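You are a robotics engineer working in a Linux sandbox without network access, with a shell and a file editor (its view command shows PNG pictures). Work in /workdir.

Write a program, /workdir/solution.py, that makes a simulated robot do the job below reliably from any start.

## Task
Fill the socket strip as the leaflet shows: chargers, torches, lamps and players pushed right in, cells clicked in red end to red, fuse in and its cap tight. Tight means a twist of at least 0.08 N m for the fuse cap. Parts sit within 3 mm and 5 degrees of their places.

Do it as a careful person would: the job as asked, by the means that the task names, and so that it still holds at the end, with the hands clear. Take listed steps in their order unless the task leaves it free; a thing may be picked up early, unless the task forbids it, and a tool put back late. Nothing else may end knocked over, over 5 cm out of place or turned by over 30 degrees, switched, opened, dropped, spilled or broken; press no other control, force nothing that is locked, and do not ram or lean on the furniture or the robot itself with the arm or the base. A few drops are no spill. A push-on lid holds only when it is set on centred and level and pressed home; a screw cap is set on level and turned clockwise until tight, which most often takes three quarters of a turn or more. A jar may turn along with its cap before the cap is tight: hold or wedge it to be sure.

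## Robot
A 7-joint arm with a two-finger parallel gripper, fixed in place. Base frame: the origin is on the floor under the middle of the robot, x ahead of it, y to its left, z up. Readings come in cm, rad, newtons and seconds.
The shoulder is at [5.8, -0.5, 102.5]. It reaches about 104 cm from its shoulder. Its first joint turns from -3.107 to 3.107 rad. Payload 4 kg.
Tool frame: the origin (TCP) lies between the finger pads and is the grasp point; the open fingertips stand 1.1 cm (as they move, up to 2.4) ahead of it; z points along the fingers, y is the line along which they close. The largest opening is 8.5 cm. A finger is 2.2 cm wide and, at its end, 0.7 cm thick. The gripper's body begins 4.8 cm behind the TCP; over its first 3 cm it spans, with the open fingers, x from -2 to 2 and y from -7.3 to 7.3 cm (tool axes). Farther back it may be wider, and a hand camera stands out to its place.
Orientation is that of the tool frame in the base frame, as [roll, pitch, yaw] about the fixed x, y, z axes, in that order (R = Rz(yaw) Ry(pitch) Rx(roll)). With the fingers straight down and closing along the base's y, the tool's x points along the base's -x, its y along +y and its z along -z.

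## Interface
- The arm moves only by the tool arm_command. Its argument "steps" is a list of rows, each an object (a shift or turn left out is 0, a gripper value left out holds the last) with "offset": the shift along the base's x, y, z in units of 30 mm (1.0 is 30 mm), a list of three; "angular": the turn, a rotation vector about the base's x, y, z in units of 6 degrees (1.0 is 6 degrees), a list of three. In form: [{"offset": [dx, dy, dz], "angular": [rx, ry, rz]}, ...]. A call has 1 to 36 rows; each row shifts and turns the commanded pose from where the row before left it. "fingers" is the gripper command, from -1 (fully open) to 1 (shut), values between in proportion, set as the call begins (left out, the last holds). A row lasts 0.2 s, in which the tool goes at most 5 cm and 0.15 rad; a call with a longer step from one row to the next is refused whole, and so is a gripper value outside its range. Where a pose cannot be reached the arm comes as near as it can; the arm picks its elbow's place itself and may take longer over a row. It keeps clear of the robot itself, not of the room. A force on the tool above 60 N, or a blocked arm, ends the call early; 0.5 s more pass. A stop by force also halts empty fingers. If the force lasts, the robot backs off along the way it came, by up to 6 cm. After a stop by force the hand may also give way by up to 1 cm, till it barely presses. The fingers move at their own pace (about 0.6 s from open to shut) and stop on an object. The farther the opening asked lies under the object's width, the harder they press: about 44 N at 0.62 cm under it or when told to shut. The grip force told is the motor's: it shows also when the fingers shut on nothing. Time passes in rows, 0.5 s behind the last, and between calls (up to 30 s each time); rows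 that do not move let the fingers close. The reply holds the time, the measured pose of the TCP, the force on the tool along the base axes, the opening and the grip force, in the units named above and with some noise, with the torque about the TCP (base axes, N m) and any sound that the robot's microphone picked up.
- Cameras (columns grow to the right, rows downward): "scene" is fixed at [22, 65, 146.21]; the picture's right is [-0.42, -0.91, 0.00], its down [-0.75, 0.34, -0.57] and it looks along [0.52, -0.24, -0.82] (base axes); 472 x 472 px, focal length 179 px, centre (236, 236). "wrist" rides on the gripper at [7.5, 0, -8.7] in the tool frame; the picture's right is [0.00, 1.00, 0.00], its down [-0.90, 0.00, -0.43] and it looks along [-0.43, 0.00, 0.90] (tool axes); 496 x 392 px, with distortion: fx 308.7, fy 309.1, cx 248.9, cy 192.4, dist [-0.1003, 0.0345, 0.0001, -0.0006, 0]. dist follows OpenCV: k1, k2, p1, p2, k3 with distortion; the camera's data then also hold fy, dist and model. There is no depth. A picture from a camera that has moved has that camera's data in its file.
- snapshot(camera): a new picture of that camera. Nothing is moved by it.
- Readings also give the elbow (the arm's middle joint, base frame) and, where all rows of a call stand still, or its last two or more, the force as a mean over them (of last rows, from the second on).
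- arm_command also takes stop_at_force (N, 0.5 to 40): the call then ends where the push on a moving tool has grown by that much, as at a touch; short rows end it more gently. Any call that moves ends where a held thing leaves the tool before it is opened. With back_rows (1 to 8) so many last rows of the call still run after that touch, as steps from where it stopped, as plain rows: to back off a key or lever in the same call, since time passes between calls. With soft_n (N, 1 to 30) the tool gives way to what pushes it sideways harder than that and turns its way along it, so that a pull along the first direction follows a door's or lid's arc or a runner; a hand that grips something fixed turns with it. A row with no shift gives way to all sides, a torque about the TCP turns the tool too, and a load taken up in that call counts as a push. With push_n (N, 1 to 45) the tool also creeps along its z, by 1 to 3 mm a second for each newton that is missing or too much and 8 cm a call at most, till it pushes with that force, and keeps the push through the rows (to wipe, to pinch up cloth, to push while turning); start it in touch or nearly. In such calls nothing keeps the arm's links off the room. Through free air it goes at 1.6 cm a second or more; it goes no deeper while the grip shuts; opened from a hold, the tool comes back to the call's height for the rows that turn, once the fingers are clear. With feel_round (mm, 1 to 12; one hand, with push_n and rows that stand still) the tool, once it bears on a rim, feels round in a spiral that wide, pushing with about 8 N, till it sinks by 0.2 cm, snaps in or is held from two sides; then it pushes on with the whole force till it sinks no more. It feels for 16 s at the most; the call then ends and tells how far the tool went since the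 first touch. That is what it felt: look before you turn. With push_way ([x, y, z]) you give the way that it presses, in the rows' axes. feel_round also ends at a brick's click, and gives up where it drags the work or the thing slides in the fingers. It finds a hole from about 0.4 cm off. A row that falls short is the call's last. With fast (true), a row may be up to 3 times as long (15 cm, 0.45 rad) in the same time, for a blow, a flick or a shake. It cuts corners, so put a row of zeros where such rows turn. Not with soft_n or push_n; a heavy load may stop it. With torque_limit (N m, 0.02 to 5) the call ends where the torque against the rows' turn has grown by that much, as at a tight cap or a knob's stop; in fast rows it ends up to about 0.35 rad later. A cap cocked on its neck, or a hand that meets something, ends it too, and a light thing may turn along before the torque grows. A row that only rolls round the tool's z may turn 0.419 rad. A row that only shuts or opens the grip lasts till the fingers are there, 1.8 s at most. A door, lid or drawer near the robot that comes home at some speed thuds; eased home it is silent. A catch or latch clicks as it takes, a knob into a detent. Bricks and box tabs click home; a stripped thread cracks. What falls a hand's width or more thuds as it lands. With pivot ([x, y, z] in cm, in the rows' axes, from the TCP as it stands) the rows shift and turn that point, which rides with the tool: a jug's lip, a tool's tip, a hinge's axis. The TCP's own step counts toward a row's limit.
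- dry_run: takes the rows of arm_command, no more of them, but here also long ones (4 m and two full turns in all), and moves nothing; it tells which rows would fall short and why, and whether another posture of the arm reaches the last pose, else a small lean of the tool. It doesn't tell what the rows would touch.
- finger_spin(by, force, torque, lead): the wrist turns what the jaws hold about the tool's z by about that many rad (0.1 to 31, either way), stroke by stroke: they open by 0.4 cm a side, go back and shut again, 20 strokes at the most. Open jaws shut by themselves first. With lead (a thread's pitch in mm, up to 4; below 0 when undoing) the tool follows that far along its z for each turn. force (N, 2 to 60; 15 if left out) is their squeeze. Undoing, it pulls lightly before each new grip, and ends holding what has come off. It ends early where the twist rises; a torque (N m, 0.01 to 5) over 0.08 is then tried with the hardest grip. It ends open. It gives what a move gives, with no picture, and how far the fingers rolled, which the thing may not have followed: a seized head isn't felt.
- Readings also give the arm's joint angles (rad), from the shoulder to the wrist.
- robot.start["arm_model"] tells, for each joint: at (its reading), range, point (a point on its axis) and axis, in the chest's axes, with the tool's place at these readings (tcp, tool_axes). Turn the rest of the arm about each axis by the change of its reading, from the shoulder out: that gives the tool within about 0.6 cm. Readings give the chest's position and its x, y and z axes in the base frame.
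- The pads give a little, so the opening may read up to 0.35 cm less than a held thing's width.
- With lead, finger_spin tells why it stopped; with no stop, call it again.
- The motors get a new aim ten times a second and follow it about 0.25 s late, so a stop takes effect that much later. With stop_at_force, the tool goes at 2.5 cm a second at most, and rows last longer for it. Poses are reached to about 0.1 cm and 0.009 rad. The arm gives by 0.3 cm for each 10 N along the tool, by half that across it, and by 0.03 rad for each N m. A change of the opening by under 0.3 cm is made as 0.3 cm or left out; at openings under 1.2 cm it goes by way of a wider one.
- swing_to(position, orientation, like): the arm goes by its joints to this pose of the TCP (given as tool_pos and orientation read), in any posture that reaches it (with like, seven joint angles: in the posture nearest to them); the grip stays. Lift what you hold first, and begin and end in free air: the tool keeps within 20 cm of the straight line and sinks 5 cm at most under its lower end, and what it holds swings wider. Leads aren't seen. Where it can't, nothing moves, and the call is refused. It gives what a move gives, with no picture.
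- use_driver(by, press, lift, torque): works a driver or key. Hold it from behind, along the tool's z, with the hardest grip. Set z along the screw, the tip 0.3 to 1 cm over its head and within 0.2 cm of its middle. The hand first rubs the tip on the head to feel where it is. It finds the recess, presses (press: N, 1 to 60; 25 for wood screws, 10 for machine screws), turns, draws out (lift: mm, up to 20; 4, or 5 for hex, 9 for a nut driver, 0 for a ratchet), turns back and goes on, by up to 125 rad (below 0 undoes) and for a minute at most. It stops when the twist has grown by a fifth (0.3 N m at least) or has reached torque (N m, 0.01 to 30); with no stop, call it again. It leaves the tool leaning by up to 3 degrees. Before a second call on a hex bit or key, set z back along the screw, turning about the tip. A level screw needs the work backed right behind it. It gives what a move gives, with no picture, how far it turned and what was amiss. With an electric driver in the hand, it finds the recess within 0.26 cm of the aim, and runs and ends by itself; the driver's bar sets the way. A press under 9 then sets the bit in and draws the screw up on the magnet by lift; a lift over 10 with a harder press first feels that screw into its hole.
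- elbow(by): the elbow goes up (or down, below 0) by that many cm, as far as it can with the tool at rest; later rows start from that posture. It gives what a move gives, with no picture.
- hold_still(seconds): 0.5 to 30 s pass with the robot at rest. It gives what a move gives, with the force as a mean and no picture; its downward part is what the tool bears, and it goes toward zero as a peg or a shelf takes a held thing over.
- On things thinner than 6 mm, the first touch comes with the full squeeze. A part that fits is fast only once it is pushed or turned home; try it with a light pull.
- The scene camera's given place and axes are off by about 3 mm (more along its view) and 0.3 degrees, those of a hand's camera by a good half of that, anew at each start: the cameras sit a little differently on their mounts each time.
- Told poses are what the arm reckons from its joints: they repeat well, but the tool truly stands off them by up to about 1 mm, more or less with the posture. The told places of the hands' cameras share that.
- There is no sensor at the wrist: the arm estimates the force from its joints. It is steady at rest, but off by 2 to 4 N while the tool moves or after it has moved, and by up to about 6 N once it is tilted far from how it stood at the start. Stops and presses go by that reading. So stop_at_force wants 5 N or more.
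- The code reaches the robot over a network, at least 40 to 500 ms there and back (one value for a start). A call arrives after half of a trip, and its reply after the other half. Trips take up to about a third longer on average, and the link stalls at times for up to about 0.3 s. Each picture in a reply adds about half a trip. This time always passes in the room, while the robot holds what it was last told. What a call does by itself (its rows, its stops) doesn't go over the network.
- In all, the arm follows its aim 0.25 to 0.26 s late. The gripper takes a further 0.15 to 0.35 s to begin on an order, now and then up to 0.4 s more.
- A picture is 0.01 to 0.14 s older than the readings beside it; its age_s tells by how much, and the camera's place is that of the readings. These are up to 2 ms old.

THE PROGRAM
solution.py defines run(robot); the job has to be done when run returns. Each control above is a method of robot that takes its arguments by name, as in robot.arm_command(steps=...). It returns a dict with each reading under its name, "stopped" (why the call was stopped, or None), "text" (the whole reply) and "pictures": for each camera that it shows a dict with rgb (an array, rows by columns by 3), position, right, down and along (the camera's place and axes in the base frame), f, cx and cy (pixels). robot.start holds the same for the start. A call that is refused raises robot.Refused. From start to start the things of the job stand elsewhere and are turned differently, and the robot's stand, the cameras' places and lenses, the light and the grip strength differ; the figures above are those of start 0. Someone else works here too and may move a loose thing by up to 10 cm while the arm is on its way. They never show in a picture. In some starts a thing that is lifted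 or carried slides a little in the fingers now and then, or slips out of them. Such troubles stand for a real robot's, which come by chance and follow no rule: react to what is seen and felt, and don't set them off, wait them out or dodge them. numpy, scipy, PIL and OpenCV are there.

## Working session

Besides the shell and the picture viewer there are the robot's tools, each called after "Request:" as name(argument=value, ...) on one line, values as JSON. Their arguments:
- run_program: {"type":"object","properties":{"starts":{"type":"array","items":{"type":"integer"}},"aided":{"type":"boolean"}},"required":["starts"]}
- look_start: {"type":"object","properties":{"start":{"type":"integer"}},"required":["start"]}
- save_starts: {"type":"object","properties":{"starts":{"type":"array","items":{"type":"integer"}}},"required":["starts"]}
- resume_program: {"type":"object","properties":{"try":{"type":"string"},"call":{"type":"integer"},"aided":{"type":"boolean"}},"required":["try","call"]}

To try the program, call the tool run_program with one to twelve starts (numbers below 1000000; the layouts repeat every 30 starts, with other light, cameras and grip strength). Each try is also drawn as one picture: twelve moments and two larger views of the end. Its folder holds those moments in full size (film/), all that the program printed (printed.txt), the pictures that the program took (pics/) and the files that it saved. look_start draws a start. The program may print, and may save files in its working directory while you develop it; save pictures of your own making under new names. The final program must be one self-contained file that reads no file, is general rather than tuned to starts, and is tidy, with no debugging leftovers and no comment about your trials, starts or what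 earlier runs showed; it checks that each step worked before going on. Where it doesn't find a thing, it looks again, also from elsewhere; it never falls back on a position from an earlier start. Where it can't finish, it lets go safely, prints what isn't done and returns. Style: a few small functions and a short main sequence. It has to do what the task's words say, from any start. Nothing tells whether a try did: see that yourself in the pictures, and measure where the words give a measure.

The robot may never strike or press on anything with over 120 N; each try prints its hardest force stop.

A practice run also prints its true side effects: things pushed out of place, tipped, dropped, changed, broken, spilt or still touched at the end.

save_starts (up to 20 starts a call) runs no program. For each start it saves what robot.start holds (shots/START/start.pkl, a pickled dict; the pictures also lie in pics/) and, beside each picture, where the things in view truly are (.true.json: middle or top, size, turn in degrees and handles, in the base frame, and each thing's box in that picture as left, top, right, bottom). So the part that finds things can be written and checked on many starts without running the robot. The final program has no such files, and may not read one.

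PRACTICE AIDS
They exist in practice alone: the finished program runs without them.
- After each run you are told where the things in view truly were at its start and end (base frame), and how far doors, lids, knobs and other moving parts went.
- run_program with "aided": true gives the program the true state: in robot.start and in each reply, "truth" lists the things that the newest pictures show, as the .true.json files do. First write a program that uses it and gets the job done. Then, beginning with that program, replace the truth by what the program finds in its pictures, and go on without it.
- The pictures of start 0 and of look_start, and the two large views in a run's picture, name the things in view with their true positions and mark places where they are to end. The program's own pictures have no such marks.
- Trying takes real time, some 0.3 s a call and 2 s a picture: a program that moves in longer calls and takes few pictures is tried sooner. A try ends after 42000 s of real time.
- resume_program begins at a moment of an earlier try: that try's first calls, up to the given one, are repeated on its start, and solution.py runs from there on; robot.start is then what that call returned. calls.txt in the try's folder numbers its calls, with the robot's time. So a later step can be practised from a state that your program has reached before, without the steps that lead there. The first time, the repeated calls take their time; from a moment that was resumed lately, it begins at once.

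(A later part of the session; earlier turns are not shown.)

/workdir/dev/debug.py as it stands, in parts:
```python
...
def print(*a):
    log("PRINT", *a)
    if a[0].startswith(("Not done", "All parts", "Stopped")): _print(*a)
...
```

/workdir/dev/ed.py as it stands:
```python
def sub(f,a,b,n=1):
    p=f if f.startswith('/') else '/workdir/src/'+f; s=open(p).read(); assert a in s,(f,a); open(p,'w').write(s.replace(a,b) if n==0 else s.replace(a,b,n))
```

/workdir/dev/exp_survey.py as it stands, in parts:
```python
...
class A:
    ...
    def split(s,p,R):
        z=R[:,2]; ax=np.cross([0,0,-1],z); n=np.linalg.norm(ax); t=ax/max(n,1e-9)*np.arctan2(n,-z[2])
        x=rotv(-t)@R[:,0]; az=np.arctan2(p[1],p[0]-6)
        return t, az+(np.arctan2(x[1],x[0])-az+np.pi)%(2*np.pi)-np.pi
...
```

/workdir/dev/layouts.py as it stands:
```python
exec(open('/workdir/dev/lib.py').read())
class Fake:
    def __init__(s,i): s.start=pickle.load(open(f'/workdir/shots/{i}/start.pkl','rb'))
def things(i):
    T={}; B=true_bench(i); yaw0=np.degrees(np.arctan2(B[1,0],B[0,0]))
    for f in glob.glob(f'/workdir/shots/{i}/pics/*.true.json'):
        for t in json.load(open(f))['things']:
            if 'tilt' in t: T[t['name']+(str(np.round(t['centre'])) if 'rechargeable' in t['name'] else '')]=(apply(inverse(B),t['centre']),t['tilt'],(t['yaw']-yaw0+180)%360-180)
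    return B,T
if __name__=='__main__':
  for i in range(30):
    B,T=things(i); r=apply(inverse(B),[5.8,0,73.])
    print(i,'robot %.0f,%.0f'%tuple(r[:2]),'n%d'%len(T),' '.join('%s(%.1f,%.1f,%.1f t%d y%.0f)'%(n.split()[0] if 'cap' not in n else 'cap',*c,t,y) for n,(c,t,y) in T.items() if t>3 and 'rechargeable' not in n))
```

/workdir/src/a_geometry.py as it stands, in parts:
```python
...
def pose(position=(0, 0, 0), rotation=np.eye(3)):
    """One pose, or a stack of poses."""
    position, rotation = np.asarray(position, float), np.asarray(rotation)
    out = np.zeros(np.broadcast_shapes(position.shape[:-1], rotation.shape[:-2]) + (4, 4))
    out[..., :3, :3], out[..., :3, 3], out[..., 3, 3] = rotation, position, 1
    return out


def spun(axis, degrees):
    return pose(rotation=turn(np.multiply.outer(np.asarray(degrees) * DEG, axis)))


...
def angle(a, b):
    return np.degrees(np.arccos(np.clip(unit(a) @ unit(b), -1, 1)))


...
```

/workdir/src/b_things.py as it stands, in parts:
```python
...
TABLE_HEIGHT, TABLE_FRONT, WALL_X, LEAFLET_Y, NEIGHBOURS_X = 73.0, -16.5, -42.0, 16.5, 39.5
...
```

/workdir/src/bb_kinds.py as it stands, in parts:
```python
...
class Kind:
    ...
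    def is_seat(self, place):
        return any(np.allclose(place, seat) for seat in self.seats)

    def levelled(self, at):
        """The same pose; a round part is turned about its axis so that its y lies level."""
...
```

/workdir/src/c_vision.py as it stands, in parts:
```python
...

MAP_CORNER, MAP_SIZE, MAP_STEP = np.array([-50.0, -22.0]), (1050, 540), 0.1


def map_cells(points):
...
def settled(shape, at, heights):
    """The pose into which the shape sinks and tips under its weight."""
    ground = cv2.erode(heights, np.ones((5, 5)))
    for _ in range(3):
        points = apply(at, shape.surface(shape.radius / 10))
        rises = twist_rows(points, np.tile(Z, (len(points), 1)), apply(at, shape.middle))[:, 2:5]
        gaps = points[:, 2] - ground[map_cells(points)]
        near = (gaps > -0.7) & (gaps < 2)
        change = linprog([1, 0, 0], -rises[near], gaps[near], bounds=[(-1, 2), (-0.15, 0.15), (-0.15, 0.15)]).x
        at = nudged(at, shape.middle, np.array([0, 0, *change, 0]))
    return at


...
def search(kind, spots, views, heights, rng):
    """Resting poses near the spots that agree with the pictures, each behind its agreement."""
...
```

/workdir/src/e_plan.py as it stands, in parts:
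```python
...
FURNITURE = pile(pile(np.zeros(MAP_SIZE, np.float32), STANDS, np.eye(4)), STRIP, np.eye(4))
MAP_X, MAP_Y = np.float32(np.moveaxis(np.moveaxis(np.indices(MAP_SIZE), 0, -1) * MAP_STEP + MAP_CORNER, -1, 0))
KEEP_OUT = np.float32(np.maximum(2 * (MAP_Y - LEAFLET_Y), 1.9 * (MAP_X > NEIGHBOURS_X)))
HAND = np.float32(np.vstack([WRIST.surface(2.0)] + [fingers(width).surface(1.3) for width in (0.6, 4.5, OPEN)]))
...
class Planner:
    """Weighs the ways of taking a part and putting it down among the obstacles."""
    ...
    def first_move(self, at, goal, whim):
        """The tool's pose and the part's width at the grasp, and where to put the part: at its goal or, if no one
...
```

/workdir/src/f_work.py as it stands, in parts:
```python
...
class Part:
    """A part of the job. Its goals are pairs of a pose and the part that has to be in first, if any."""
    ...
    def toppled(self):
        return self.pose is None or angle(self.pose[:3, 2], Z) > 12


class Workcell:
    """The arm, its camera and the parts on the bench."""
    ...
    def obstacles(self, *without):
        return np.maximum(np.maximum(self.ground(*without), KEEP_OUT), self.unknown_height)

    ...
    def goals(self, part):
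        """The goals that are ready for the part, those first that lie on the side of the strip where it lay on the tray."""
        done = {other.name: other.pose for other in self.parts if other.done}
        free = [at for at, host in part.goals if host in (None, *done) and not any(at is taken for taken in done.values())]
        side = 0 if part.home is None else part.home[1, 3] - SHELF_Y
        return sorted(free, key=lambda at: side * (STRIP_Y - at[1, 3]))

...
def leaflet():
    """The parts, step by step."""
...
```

```bash
cd /workdir && python - <<'E'
exec(open('/workdir/dev/ed.py').read())
sub('c_vision.py','''    ground = cv2.erode(heights, np.ones((5, 5)))
''','''    ground = cv2.erode(heights, np.ones((5, 5))) - 5 * (MAP_Y < TABLE_FRONT)
''')
sub('e_plan.py','''MAP_X, MAP_Y = np.float32(np.moveaxis(np.moveaxis(np.indices(MAP_SIZE), 0, -1) * MAP_STEP + MAP_CORNER, -1, 0))
''','')
sub('c_vision.py','''(1050, 540), 0.1
''','''(1050, 540), 0.1
MAP_X, MAP_Y = np.float32(np.indices(MAP_SIZE) * MAP_STEP + MAP_CORNER[:, None, None])
''')
E
cat > dev/ptest.py <<'E'
exec(open('/workdir/dev/layouts.py').read().split("if __name__")[0])
from multiprocessing import Pool
def layout(i,flip):
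    B,T=things(i); steps=leaflet(); c=Workcell(Fake(i),[p for s in steps for p in s]); c.arm.bench=B; c.unknown_height=0
    cells=[v for n,v in T.items() if 'rech' in n]
    for p in c.parts:
        k=p.kind; mid=k.shape.middle
        if p.name=='fuse': p.pose=k.seats[0]; continue
        if p.name.startswith('cell'): p.pose=k.levelled(k.seats[2*int(p.name[-1])-2+flip]); p.home=p.pose; continue
        ce,t,y=next(v for n,v in T.items() if n.startswith('fuse cap' if p.name=='fuse cap' else p.name.split()[0]))
        if 'torch' in p.name and t>45: R=spun(Z,y+180*(1-flip))@spun(Y,t)
        elif t>45: R=spun(Z,y)@spun(X,t*(1-2*flip))
        else: R=spun(Z,y)@spun(X,t*(1-2*flip))
        p.pose=k.levelled(pose(ce)@R@pose(-mid))
    return c,steps
def desc(at): return "l%.0f/s%.0f"%(angle(at[:3,2],-Z),abs(90-angle(at[:3,1],Z)))
def sim(a):
    i,flip,pat=a; c,steps=layout(i,flip); out=[]
    for step in steps:
        for p in sorted(step,key=Part.toppled):
            goal=c.goals(p)[0]; s=''; top=p.toppled() and 'cell' not in p.name
            if re.search(pat,p.name) and (top or not flip):
                for n in range(5):
                    try: tool,w,place=Planner(c.arm,p.kind,c.obstacles(p)).first_move(p.pose,goal,np.zeros)
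                    except Setback as e:
                        s+=' NOWAY'; near=sorted([o for o in c.parts if not o.done and o is not p],key=lambda o:np.linalg.norm(o.middle-p.middle))[:3]
                        for k in (1,2,3):
                            try: Planner(c.arm,p.kind,c.obstacles(p,*near[:k])).first_move(p.pose,goal,np.zeros); s+='(ok without %s)'%[o.name for o in near[:k]]; break
                            except Setback: pass
                        break
                    s+=' %s w%.1f>'%(desc(tool),w)
                    if np.allclose(place,goal): s+='G'; break
                    s+='seat' if p.kind.is_seat(place) else 'tab(%.0f,%.0f)'%tuple(place[:2,3]); p.pose=p.kind.levelled(place)
                if top or s.count('>')>1 or 'NO' in s: out.append(p.name.split()[0 if p.name!='fuse cap' else 1]+':'+s)
            p.pose,p.done=goal,True
    return '%d%s '%(i,'ab'[flip])+' | '.join(out)
import re
if __name__=='__main__':
    ids=eval(sys.argv[2]) if len(sys.argv)>2 else range(30)
    with Pool(2) as pl:
        for r in pl.imap(sim,[(i,f,sys.argv[1]) for i in ids for f in (0,1)]): print(r,flush=True)
E
time python dev/ptest.py . "range(0,10)"
```

```text
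real	0m1.752s
user	0m1.738s
sys	0m0.180s
```

```bash
cd /workdir && wc -l src/* dev/* && cat src/a_geometry.py src/b_things.py
```

```text
    194 src/a_geometry.py
    112 src/b_things.py
     75 src/bb_kinds.py
    334 src/c_vision.py
     67 src/cb_bench.py
    180 src/d_arm.py
    185 src/e_plan.py
    325 src/f_work.py
     34 dev/ba0.py
      4 dev/build.py
      1 dev/cal5.npy
     11 dev/cal7.pkl
      4 dev/cams0.pkl
      4 dev/cams1.pkl
      5 dev/cams2.pkl
      5 dev/cams3.pkl
      9 dev/cams4.pkl
      3 dev/cams5.pkl
      9 dev/cams6.pkl
      4 dev/cams7.pkl
      2 dev/cams8.pkl
      2 dev/cams9.pkl
     15 dev/col0.py
     50 dev/col1.py
  10196 dev/cols.pkl
     88 dev/debug.py
     56 dev/dimfit.py
     19 dev/e1.py
     34 dev/e2.py
     23 dev/e3.py
     22 dev/e4.py
     18 dev/e5.py
     17 dev/e6.py
      9 dev/e7.py
      9 dev/e8.py
      2 dev/ed.py
     57 dev/exp_survey.py
     25 dev/fit1.py
     40 dev/fit2.py
     30 dev/fit3.py
      9 dev/hist.py
     13 dev/holds.py
     18 dev/hset.py
     13 dev/layouts.py
     70 dev/lib.py
     43 dev/meas.py
      3 dev/mk.sh
     13 dev/mont.py
     41 dev/ptest.py
     11 dev/sec.py
     19 dev/slides.py
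     14 dev/t1.py
      8 dev/t2.py
     15 dev/t3.py
     16 dev/t4.py
     52 dev/vset.py
      9 dev/vshow.py
     13 dev/x.py
     42 dev/x0.py
     42 dev/x1.py
  12743 total
"""Fill a socket strip as its leaflet shows. Lengths are in cm; poses are 4x4 matrices."""
from contextlib import suppress
from functools import cached_property, lru_cache
from itertools import product

import cv2
import numpy as np
from scipy.ndimage import maximum_filter1d
from scipy.optimize import linprog
from scipy.spatial import ConvexHull, KDTree
from scipy.spatial.transform import Rotation

# ---------------------------------------------------------------- geometry

X, Y, Z = np.eye(3)
DEG = np.pi / 180


def unit(v):
    return v / np.maximum(np.linalg.norm(v, axis=-1, keepdims=True), 1e-9)


def turn(vector):
    return Rotation.from_rotvec(vector).as_matrix()


def turn_vector(rotation):
    return Rotation.from_matrix(rotation).as_rotvec()


def pose(position=(0, 0, 0), rotation=np.eye(3)):
    """One pose, or a stack of poses."""
    position, rotation = np.asarray(position, float), np.asarray(rotation)
    out = np.zeros(np.broadcast_shapes(position.shape[:-1], rotation.shape[:-2]) + (4, 4))
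    out[..., :3, :3], out[..., :3, 3], out[..., 3, 3] = rotation, position, 1
    return out


def spun(axis, degrees):
    return pose(rotation=turn(np.multiply.outer(np.asarray(degrees) * DEG, axis)))


def inverse(p):
    return np.linalg.inv(p)


def apply(p, points):
    """The points moved by a pose, or by each pose of a stack."""
    points = np.asarray(points)
    return points @ np.swapaxes(p[..., :3, :3], -1, -2) + (p[..., :3, 3] if points.ndim == 1 else p[..., None, :3, 3])


def nudged(poses, centre, change):
    """The poses shifted by change[:3] and turned by change[3:] about their own point 'centre'."""
    rotation = turn(change[..., 3:].reshape(-1, 3)).reshape(change.shape[:-1] + (3, 3)) @ poses[..., :3, :3]
    return pose(poses[..., :3, 3] + (poses[..., :3, :3] - rotation) @ centre + change[..., :3], rotation)


def swing_angle(a, b):
    """The angle in degrees between the orientations of poses."""
    return np.degrees(np.arccos(np.clip(((a[..., :3, :3] * b[..., :3, :3]).sum((-1, -2)) - 1) / 2, -1, 1)))


def raised(p, height):
    return pose(Z * height) @ p


def angle(a, b):
    return np.degrees(np.arccos(np.clip(unit(a) @ unit(b), -1, 1)))


def sphere(count):
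    z = 1 - (2 * np.arange(count) + 1) / count
    around = np.arange(count) * np.pi * (3 - 5 ** 0.5)
    return np.column_stack([np.sqrt(1 - z * z) * np.cos(around), np.sqrt(1 - z * z) * np.sin(around), z])


def spread(weights, count):
    """Indices drawn evenly in proportion to the weights, and where in its share each draw fell."""
    ends = np.cumsum(weights)
    marks = (np.arange(count) + 0.5) / count * ends[-1]
    index = np.searchsorted(ends, marks)
    return index, (ends[index] - marks) / weights[index]


def box(x, y, size_x, size_y, z0, z1, rounding=0.0):
    signs = np.array(list(product((-1, 1), repeat=3)))
    half = np.array([size_x, size_y, z1 - z0]) / 2 - rounding
    steps = np.arange(4 if rounding else 1) * 30 * DEG
    octant = np.array([[np.cos(a) * np.cos(b), np.sin(a) * np.cos(b), np.sin(b)] for a in steps for b in steps])
    return (signs[:, None] * (half + rounding * octant)).reshape(-1, 3) + [x, y, (z0 + z1) / 2]


def rod(*rings, x=0.0, y=0.0):
    """A body of revolution through rings of (radius, height)."""
    around = np.arange(20) * 18 * DEG
    return np.array([[x + r * np.cos(a), y + r * np.sin(a), z] for r, z in rings for a in around])


def mark(x, y, size_x, size_y, z):
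    return box(x, y, size_x, size_y, z - 0.05, z + 0.005)


class Shape:
    """A thing made of convex solids, each given as (colour, corner points)."""

    def __init__(self, *solids):
        self.solids = solids
        self.hulls = [ConvexHull(points) for _, points in solids]
        planes = [np.unique(hull.equations.round(4), axis=0) for hull in self.hulls]
        self.planes = np.vstack(planes).astype(np.float32)
        self.first = np.cumsum([0] + [len(p) for p in planes[:-1]])
        self.corners = np.vstack([hull.points[hull.vertices] for hull in self.hulls])
        self.middle = (self.corners.min(0) + self.corners.max(0)) / 2
        self.radius = np.linalg.norm(self.corners - self.middle, axis=1).max()

    def distance(self, points):
        """How far the points lie outside the shape at least; negative inside."""
        heights = self.planes[:, :3] @ np.float32(points).T + self.planes[:, 3:]
        return np.maximum.reduceat(heights, self.first).min(0)

    def hides(self, points, eye):
        """Whether the shape stands between each point and the eye."""
        start = self.planes[:, :3] @ np.float32(points).T + self.planes[:, 3:]
        end = self.planes[:, :3] @ np.float32(eye)[:, None] + self.planes[:, 3:]
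        crossing = start / (start - end + np.float32(1e-9))
        enter = np.maximum.reduceat(np.where(start > 0, np.where(end > 0, 1, crossing), 0), self.first)
        leave = np.minimum.reduceat(np.where(end > 0, np.where(start > 0, 0, crossing), 1), self.first)
        return (enter < leave).any(0)

    @lru_cache(maxsize=None)
    def surface(self, spacing):
        """Points all over the outside, about this far apart."""
        rows = []
        for hull in self.hulls:
            for a, b, c in hull.points[hull.simplices]:
                count = int(1.4 * max(np.linalg.norm(side) for side in (b - a, c - a, c - b)) / spacing) + 1
                i, j = np.triu_indices(count + 1)
                rows.append(a + (np.outer(i, b - a) + np.outer(count - j, c - a)) / count)
        points = np.vstack([self.corners, *rows])
        points = points[np.unique(np.round(points / spacing), axis=0, return_index=True)[1]]
        return points[self.distance(points) > -0.02]

    @cached_property
    def edges(self):
        """Points along all edges: place, direction, the normals on both sides, the solid's number."""
        rows = []
        for number, hull in enumerate(self.hulls):
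            face, corner = np.nonzero(hull.neighbors > np.arange(len(hull.neighbors))[:, None])
            a, b = (hull.points[hull.simplices[face, (corner + k) % 3]] for k in (1, 2))
            left, right = hull.equations[face, :3], hull.equations[hull.neighbors[face, corner], :3]
            length = np.linalg.norm(b - a, axis=1) * ((left * right).sum(1) < 0.999)
            i, share = spread(length, int(length.sum() / np.clip(hull.area / 200, 0.15, 0.6)))
            rows.append((a[i] + (b - a)[i] * share[:, None], unit(b - a)[i], left[i], right[i], np.full(len(i), number)))
        columns = [np.concatenate(c) for c in zip(*rows)]
        outside = self.distance(columns[0] + 0.02 * unit(columns[2] + columns[3])) > 0
        return [c[outside] for c in columns]

    @cached_property
    def skin(self):
        """Points on the outer faces, denser on small solids: place, normal, the solid's number."""
        rng, rows = np.random.default_rng(0), []
        for number, hull in enumerate(self.hulls):
            corners = hull.points[hull.simplices]
            area = np.linalg.norm(np.cross(corners[:, 1] - corners[:, 0], corners[:, 2] - corners[:, 0]), axis=1)
            i, _ = spread(area, int(20 * hull.area ** 0.6) + 10)
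            shares = rng.dirichlet([1.5] * 3, len(i))
            rows.append(((corners[i] * shares[..., None]).sum(1), hull.equations[i, :3], np.full(len(i), number)))
        columns = [np.concatenate(c) for c in zip(*rows)]
        outside = self.distance(columns[0] + 0.002 * columns[1]) > 0
        return [c[outside] for c in columns]

    def outline(self, eye):
        """The edge points seen from the eye: place, direction, outward side, the solid's number."""
        points, along, left, right, number = self.edges
        sight = unit(eye - points)
        front_left, front_right = (sight * left).sum(1) > 0, (sight * right).sum(1) > 0
        sharp = (left * right).sum(1) < 0.5
        i = np.flatnonzero((front_left != front_right) | (front_left & sharp))
        bulge = unit(left[i] + right[i])
        seen = ~self.hides(points[i] + 0.02 * bulge, eye)
        i, bulge = i[seen], bulge[seen]
        side = unit(np.cross(along[i], sight[i]))
        side *= np.where((side * bulge).sum(1) < 0, -1, 1)[:, None]
        return points[i], along[i], side, number[i]

    def faces(self, eye):
        """The skin points seen from the eye: place, how squarely it is seen, the solid's number."""
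        points, normals, number = self.skin
        facing = (unit(eye - points) * normals).sum(1)
        i = np.flatnonzero(facing > 0.05)
        i = i[~self.hides(points[i] + 0.002 * normals[i], eye)]
        return points[i], facing[i], number[i]


# ---------------------------------------------------------------- the things of the job
# Bench frame: x along the strip from its fuse end, y away from the robot, z up from the table top.

STRIP_Y, STRIP_TOP = 9.5, 4.0
SOCKET_X = -13.43 + 8.2 * np.arange(5)
HOLDER_X, NECK_TOP = -22.33, 4.57
RAIL_TOP, TRAY_TOP, RACK_TOP, SHELF_Y = 3.0, 0.75, 1.6, -8.5
SLOT_X = -28.61 + 5.0 * np.arange(6)
CUP_X, CRADLES = 24.36, ((9.35, -6.25), (9.4, -10.75), (17.85, -6.35), (17.85, -10.6))
TABLE_HEIGHT, TABLE_FRONT, WALL_X, LEAFLET_Y, NEIGHBOURS_X = 73.0, -16.5, -42.0, 16.5, 39.5
CHARGER_TOP, BAY_FLOOR, PLUG, PITCH = 3.6, 2.75, 0.9, 0.15
CHARGER_ORDER = ("black", "teal", "white", "purple", "grey")
PORTS = {"black": ("red", "green"), "white": ("blue", "yellow"), "grey": ("pink", "orange")}
PORT_X, BAY_Y = (-1.4, 1.4), (-1.5, 1.5)
PINS = ((1.18, 0.0, 0.8, 0.4, 2.3), (-1.04, 1.11, 0.4, 0.64, 1.8), (-1.04, -1.11, 0.4, 0.64, 1.8))


def pins():
    return [("brass", box(x, y, sx, sy, -length, 0)) for x, y, sx, sy, length in PINS]


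def usb_charger(colour):
    marks = [("hole", mark(x, 0, 0.56, 1.35, CHARGER_TOP)) for x in PORT_X]
    marks += [(c, mark(x, -1.56, 1.42, 0.74, CHARGER_TOP)) for x, c in zip(PORT_X, PORTS[colour])]
    return Shape((colour, box(0, 0, 5.2, 4.8, 0, CHARGER_TOP, 0.4)), *marks, *pins())


def cell_charger(colour):
    solids = [(colour, box(0, 0, 6.8, 5.2, 0, BAY_FLOOR, 0.25)), ("steel", mark(2.0, 0, 1.05, 0.22, BAY_FLOOR)),
              ("steel", mark(-2.0, 0, 0.85, 0.22, BAY_FLOOR))]
    for y in BAY_Y:
        solids += [(colour, box(x, y, 0.49, 1.55, BAY_FLOOR - 0.2, 3.98)) for x in (-2.81, 2.81)]
        solids += [(colour, box(x, y + side, 0.6, 0.28, BAY_FLOOR - 0.2, 3.53)) for x in (-1.9, 1.9) for side in (-0.9, 0.9)]
        solids += [("red", mark(2.81, y, 0.5, 1.56, 4.0))]
    return Shape(*solids, *pins())


def gadget(*solids):
    return Shape(*solids, ("steel", box(0, 0, 0.45, 1.2, -PLUG, 0)))


def torch(colour):
    return gadget((colour, box(0, 0, 1.2, 2.0, 0, 4.55, 0.25)), (colour, rod((0.72, 4.5), (1.03, 5.15), (1.05, 6.0))),
                  ("steel", rod((0.88, 5.95), (0.88, 6.005))))


def lamp(colour):
    return gadget((colour, box(0, 0, 1.2, 2.0, 0, 3.5, 0.25)), ("white", box(0, 0, 1.0, 1.8, 3.1, 7.2, 0.37)))


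def player(colour):
    wheel = apply(pose([0, 0, 1.69]) @ spun(Y, 90), rod((0.7, -0.615), (0.7, 0.615)))
    return gadget((colour, box(0, 0, 1.2, 2.5, 0, 5.6, 0.3)), ("steel", box(0, 0, 1.22, 1.6, 3.17, 5.0)), ("steel", wheel))


def strip():
    solids = [("white", box(1.96, STRIP_Y, 43.78, 6.4, -0.5, STRIP_TOP, 0.5)),
              ("white", box(-22.5, STRIP_Y, 5.15, 6.4, -0.5, 3.1, 0.5))]
    for colour, rings in (("black", ((1.2, 3.1), (1.2, 3.95))), ("brass", ((0.72, 3.9), (0.72, NECK_TOP))),
                          ("hole", ((0.345, 4.5), (0.345, NECK_TOP + 0.005)))):
        solids.append((colour, rod(*rings, x=HOLDER_X, y=STRIP_Y)))
    for x0, colour in zip(SOCKET_X, CHARGER_ORDER):
        solids += [("hole", mark(x0 + x, STRIP_Y + y, sx + 0.11, sy + 0.11, STRIP_TOP)) for x, y, sx, sy, _ in PINS]
        solids.append((colour, mark(x0, STRIP_Y - 2.25, 2.55, 0.83, STRIP_TOP)))
    return Shape(*solids)


def stands():
    solids = [box(0, 0, 52, 6, 0, 0.5), box(0, 2, 52, 0.66, 0.5, RAIL_TOP), box(0, -2, 52, 0.66, 0.5, RAIL_TOP),
              box(-15.95, SHELF_Y, 30.3, 4, 0, RACK_TOP), box(17.75, SHELF_Y, 24.6, 8, 0, TRAY_TOP),
              rod((0.9, TRAY_TOP), (0.9, 1.67), x=CUP_X, y=SHELF_Y)]
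    solids += [box(x + end, y + side, 0.6, 0.4, TRAY_TOP, 1.6)
               for (x, y), end, side in product(CRADLES, (-1.85, 1.85), (-0.85, 0.85))]
    return Shape(*[("wood", points) for points in solids])


STRIP, STANDS = strip(), stands()
STRIP_MARKS = Shape(*[solid for solid in STRIP.solids if solid[0] != "white"])
FUSE = Shape(("brown", rod((0.3, 0.5), (0.3, 2.0))), ("steel", rod((0.31, 0), (0.31, 0.5))),
             ("steel", rod((0.31, 2.0), (0.31, 2.5))))
CAP = Shape(("black", rod((1.32, 0), (1.3, 1.9), (1.12, 2.17))), ("black", rod((1.1, 2.12), (1.1, 2.175))),
            ("void", rod((0.78, -0.005), (0.78, 0.05))))
CELL = Shape(("white", rod((0.72, -2.42), (0.72, 1.2))), ("red", rod((0.72, 1.2), (0.72, 2.44))))
SHAPES = {"black": usb_charger("black"), "white": usb_charger("white"), "grey": usb_charger("grey"),
          "teal": cell_charger("teal"), "purple": cell_charger("purple"), "red": torch("red"), "yellow": torch("yellow"),
          "green": lamp("green"), "orange": lamp("orange"), "blue": player("blue"), "pink": player("pink")}


def finger_reach(width):
    """How far the fingertips stand ahead of the TCP."""
    return np.sqrt(32.5 - (width / 2 - 0.52) ** 2) - 3.25


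@lru_cache(maxsize=None)
def fingers(width):
    tip, inner, solids = finger_reach(width), width / 2, []
    for side in (-1, 1):
        def link(half, *outline):
            return "black", np.array([[x, side * y, z] for x in (-half, half) for y, z in outline])
        solids += [link(1.1, (inner, tip), (inner + 0.68, tip), (inner, tip - 3.8), (inner + 0.68, tip - 3.8)),
                   link(0.8, (inner + 0.6, tip - 0.4), (inner + 1.2, tip - 1.0), (inner + 1.6, tip - 3.8), (inner + 0.6, tip - 3.8)),
                   link(1.8, (inner + 0.2, tip - 4.1), (inner + 1.6, tip - 3.8), (inner + 3.1, tip - 4.7),
                        (max(inner + 3.3, 5.4), -5.2), (max(inner + 2, 6.4), -7.5), (5.0, -9.5), (0.5, -9.5))]
    return Shape(*solids)


PALM = Shape(("black", box(0, 0, 4.2, 8.8, -9.0, -4.8)))
WRIST = Shape(*PALM.solids, ("black", rod((3.8, -8.2), (3.9, -14.0))),
              ("white", rod((4.7, -14.0), (4.9, -36.0))), ("black", box(1.9, 0, 15.8, 3.8, -13.5, -7.9)),
              ("white", box(4.2, 0, 8.4, 9.4, -19.0, -13.5)))
CAMERA = pose([7.5, 0, -8.7]) @ spun(Y, -25.53) @ spun(Z, 90)
```

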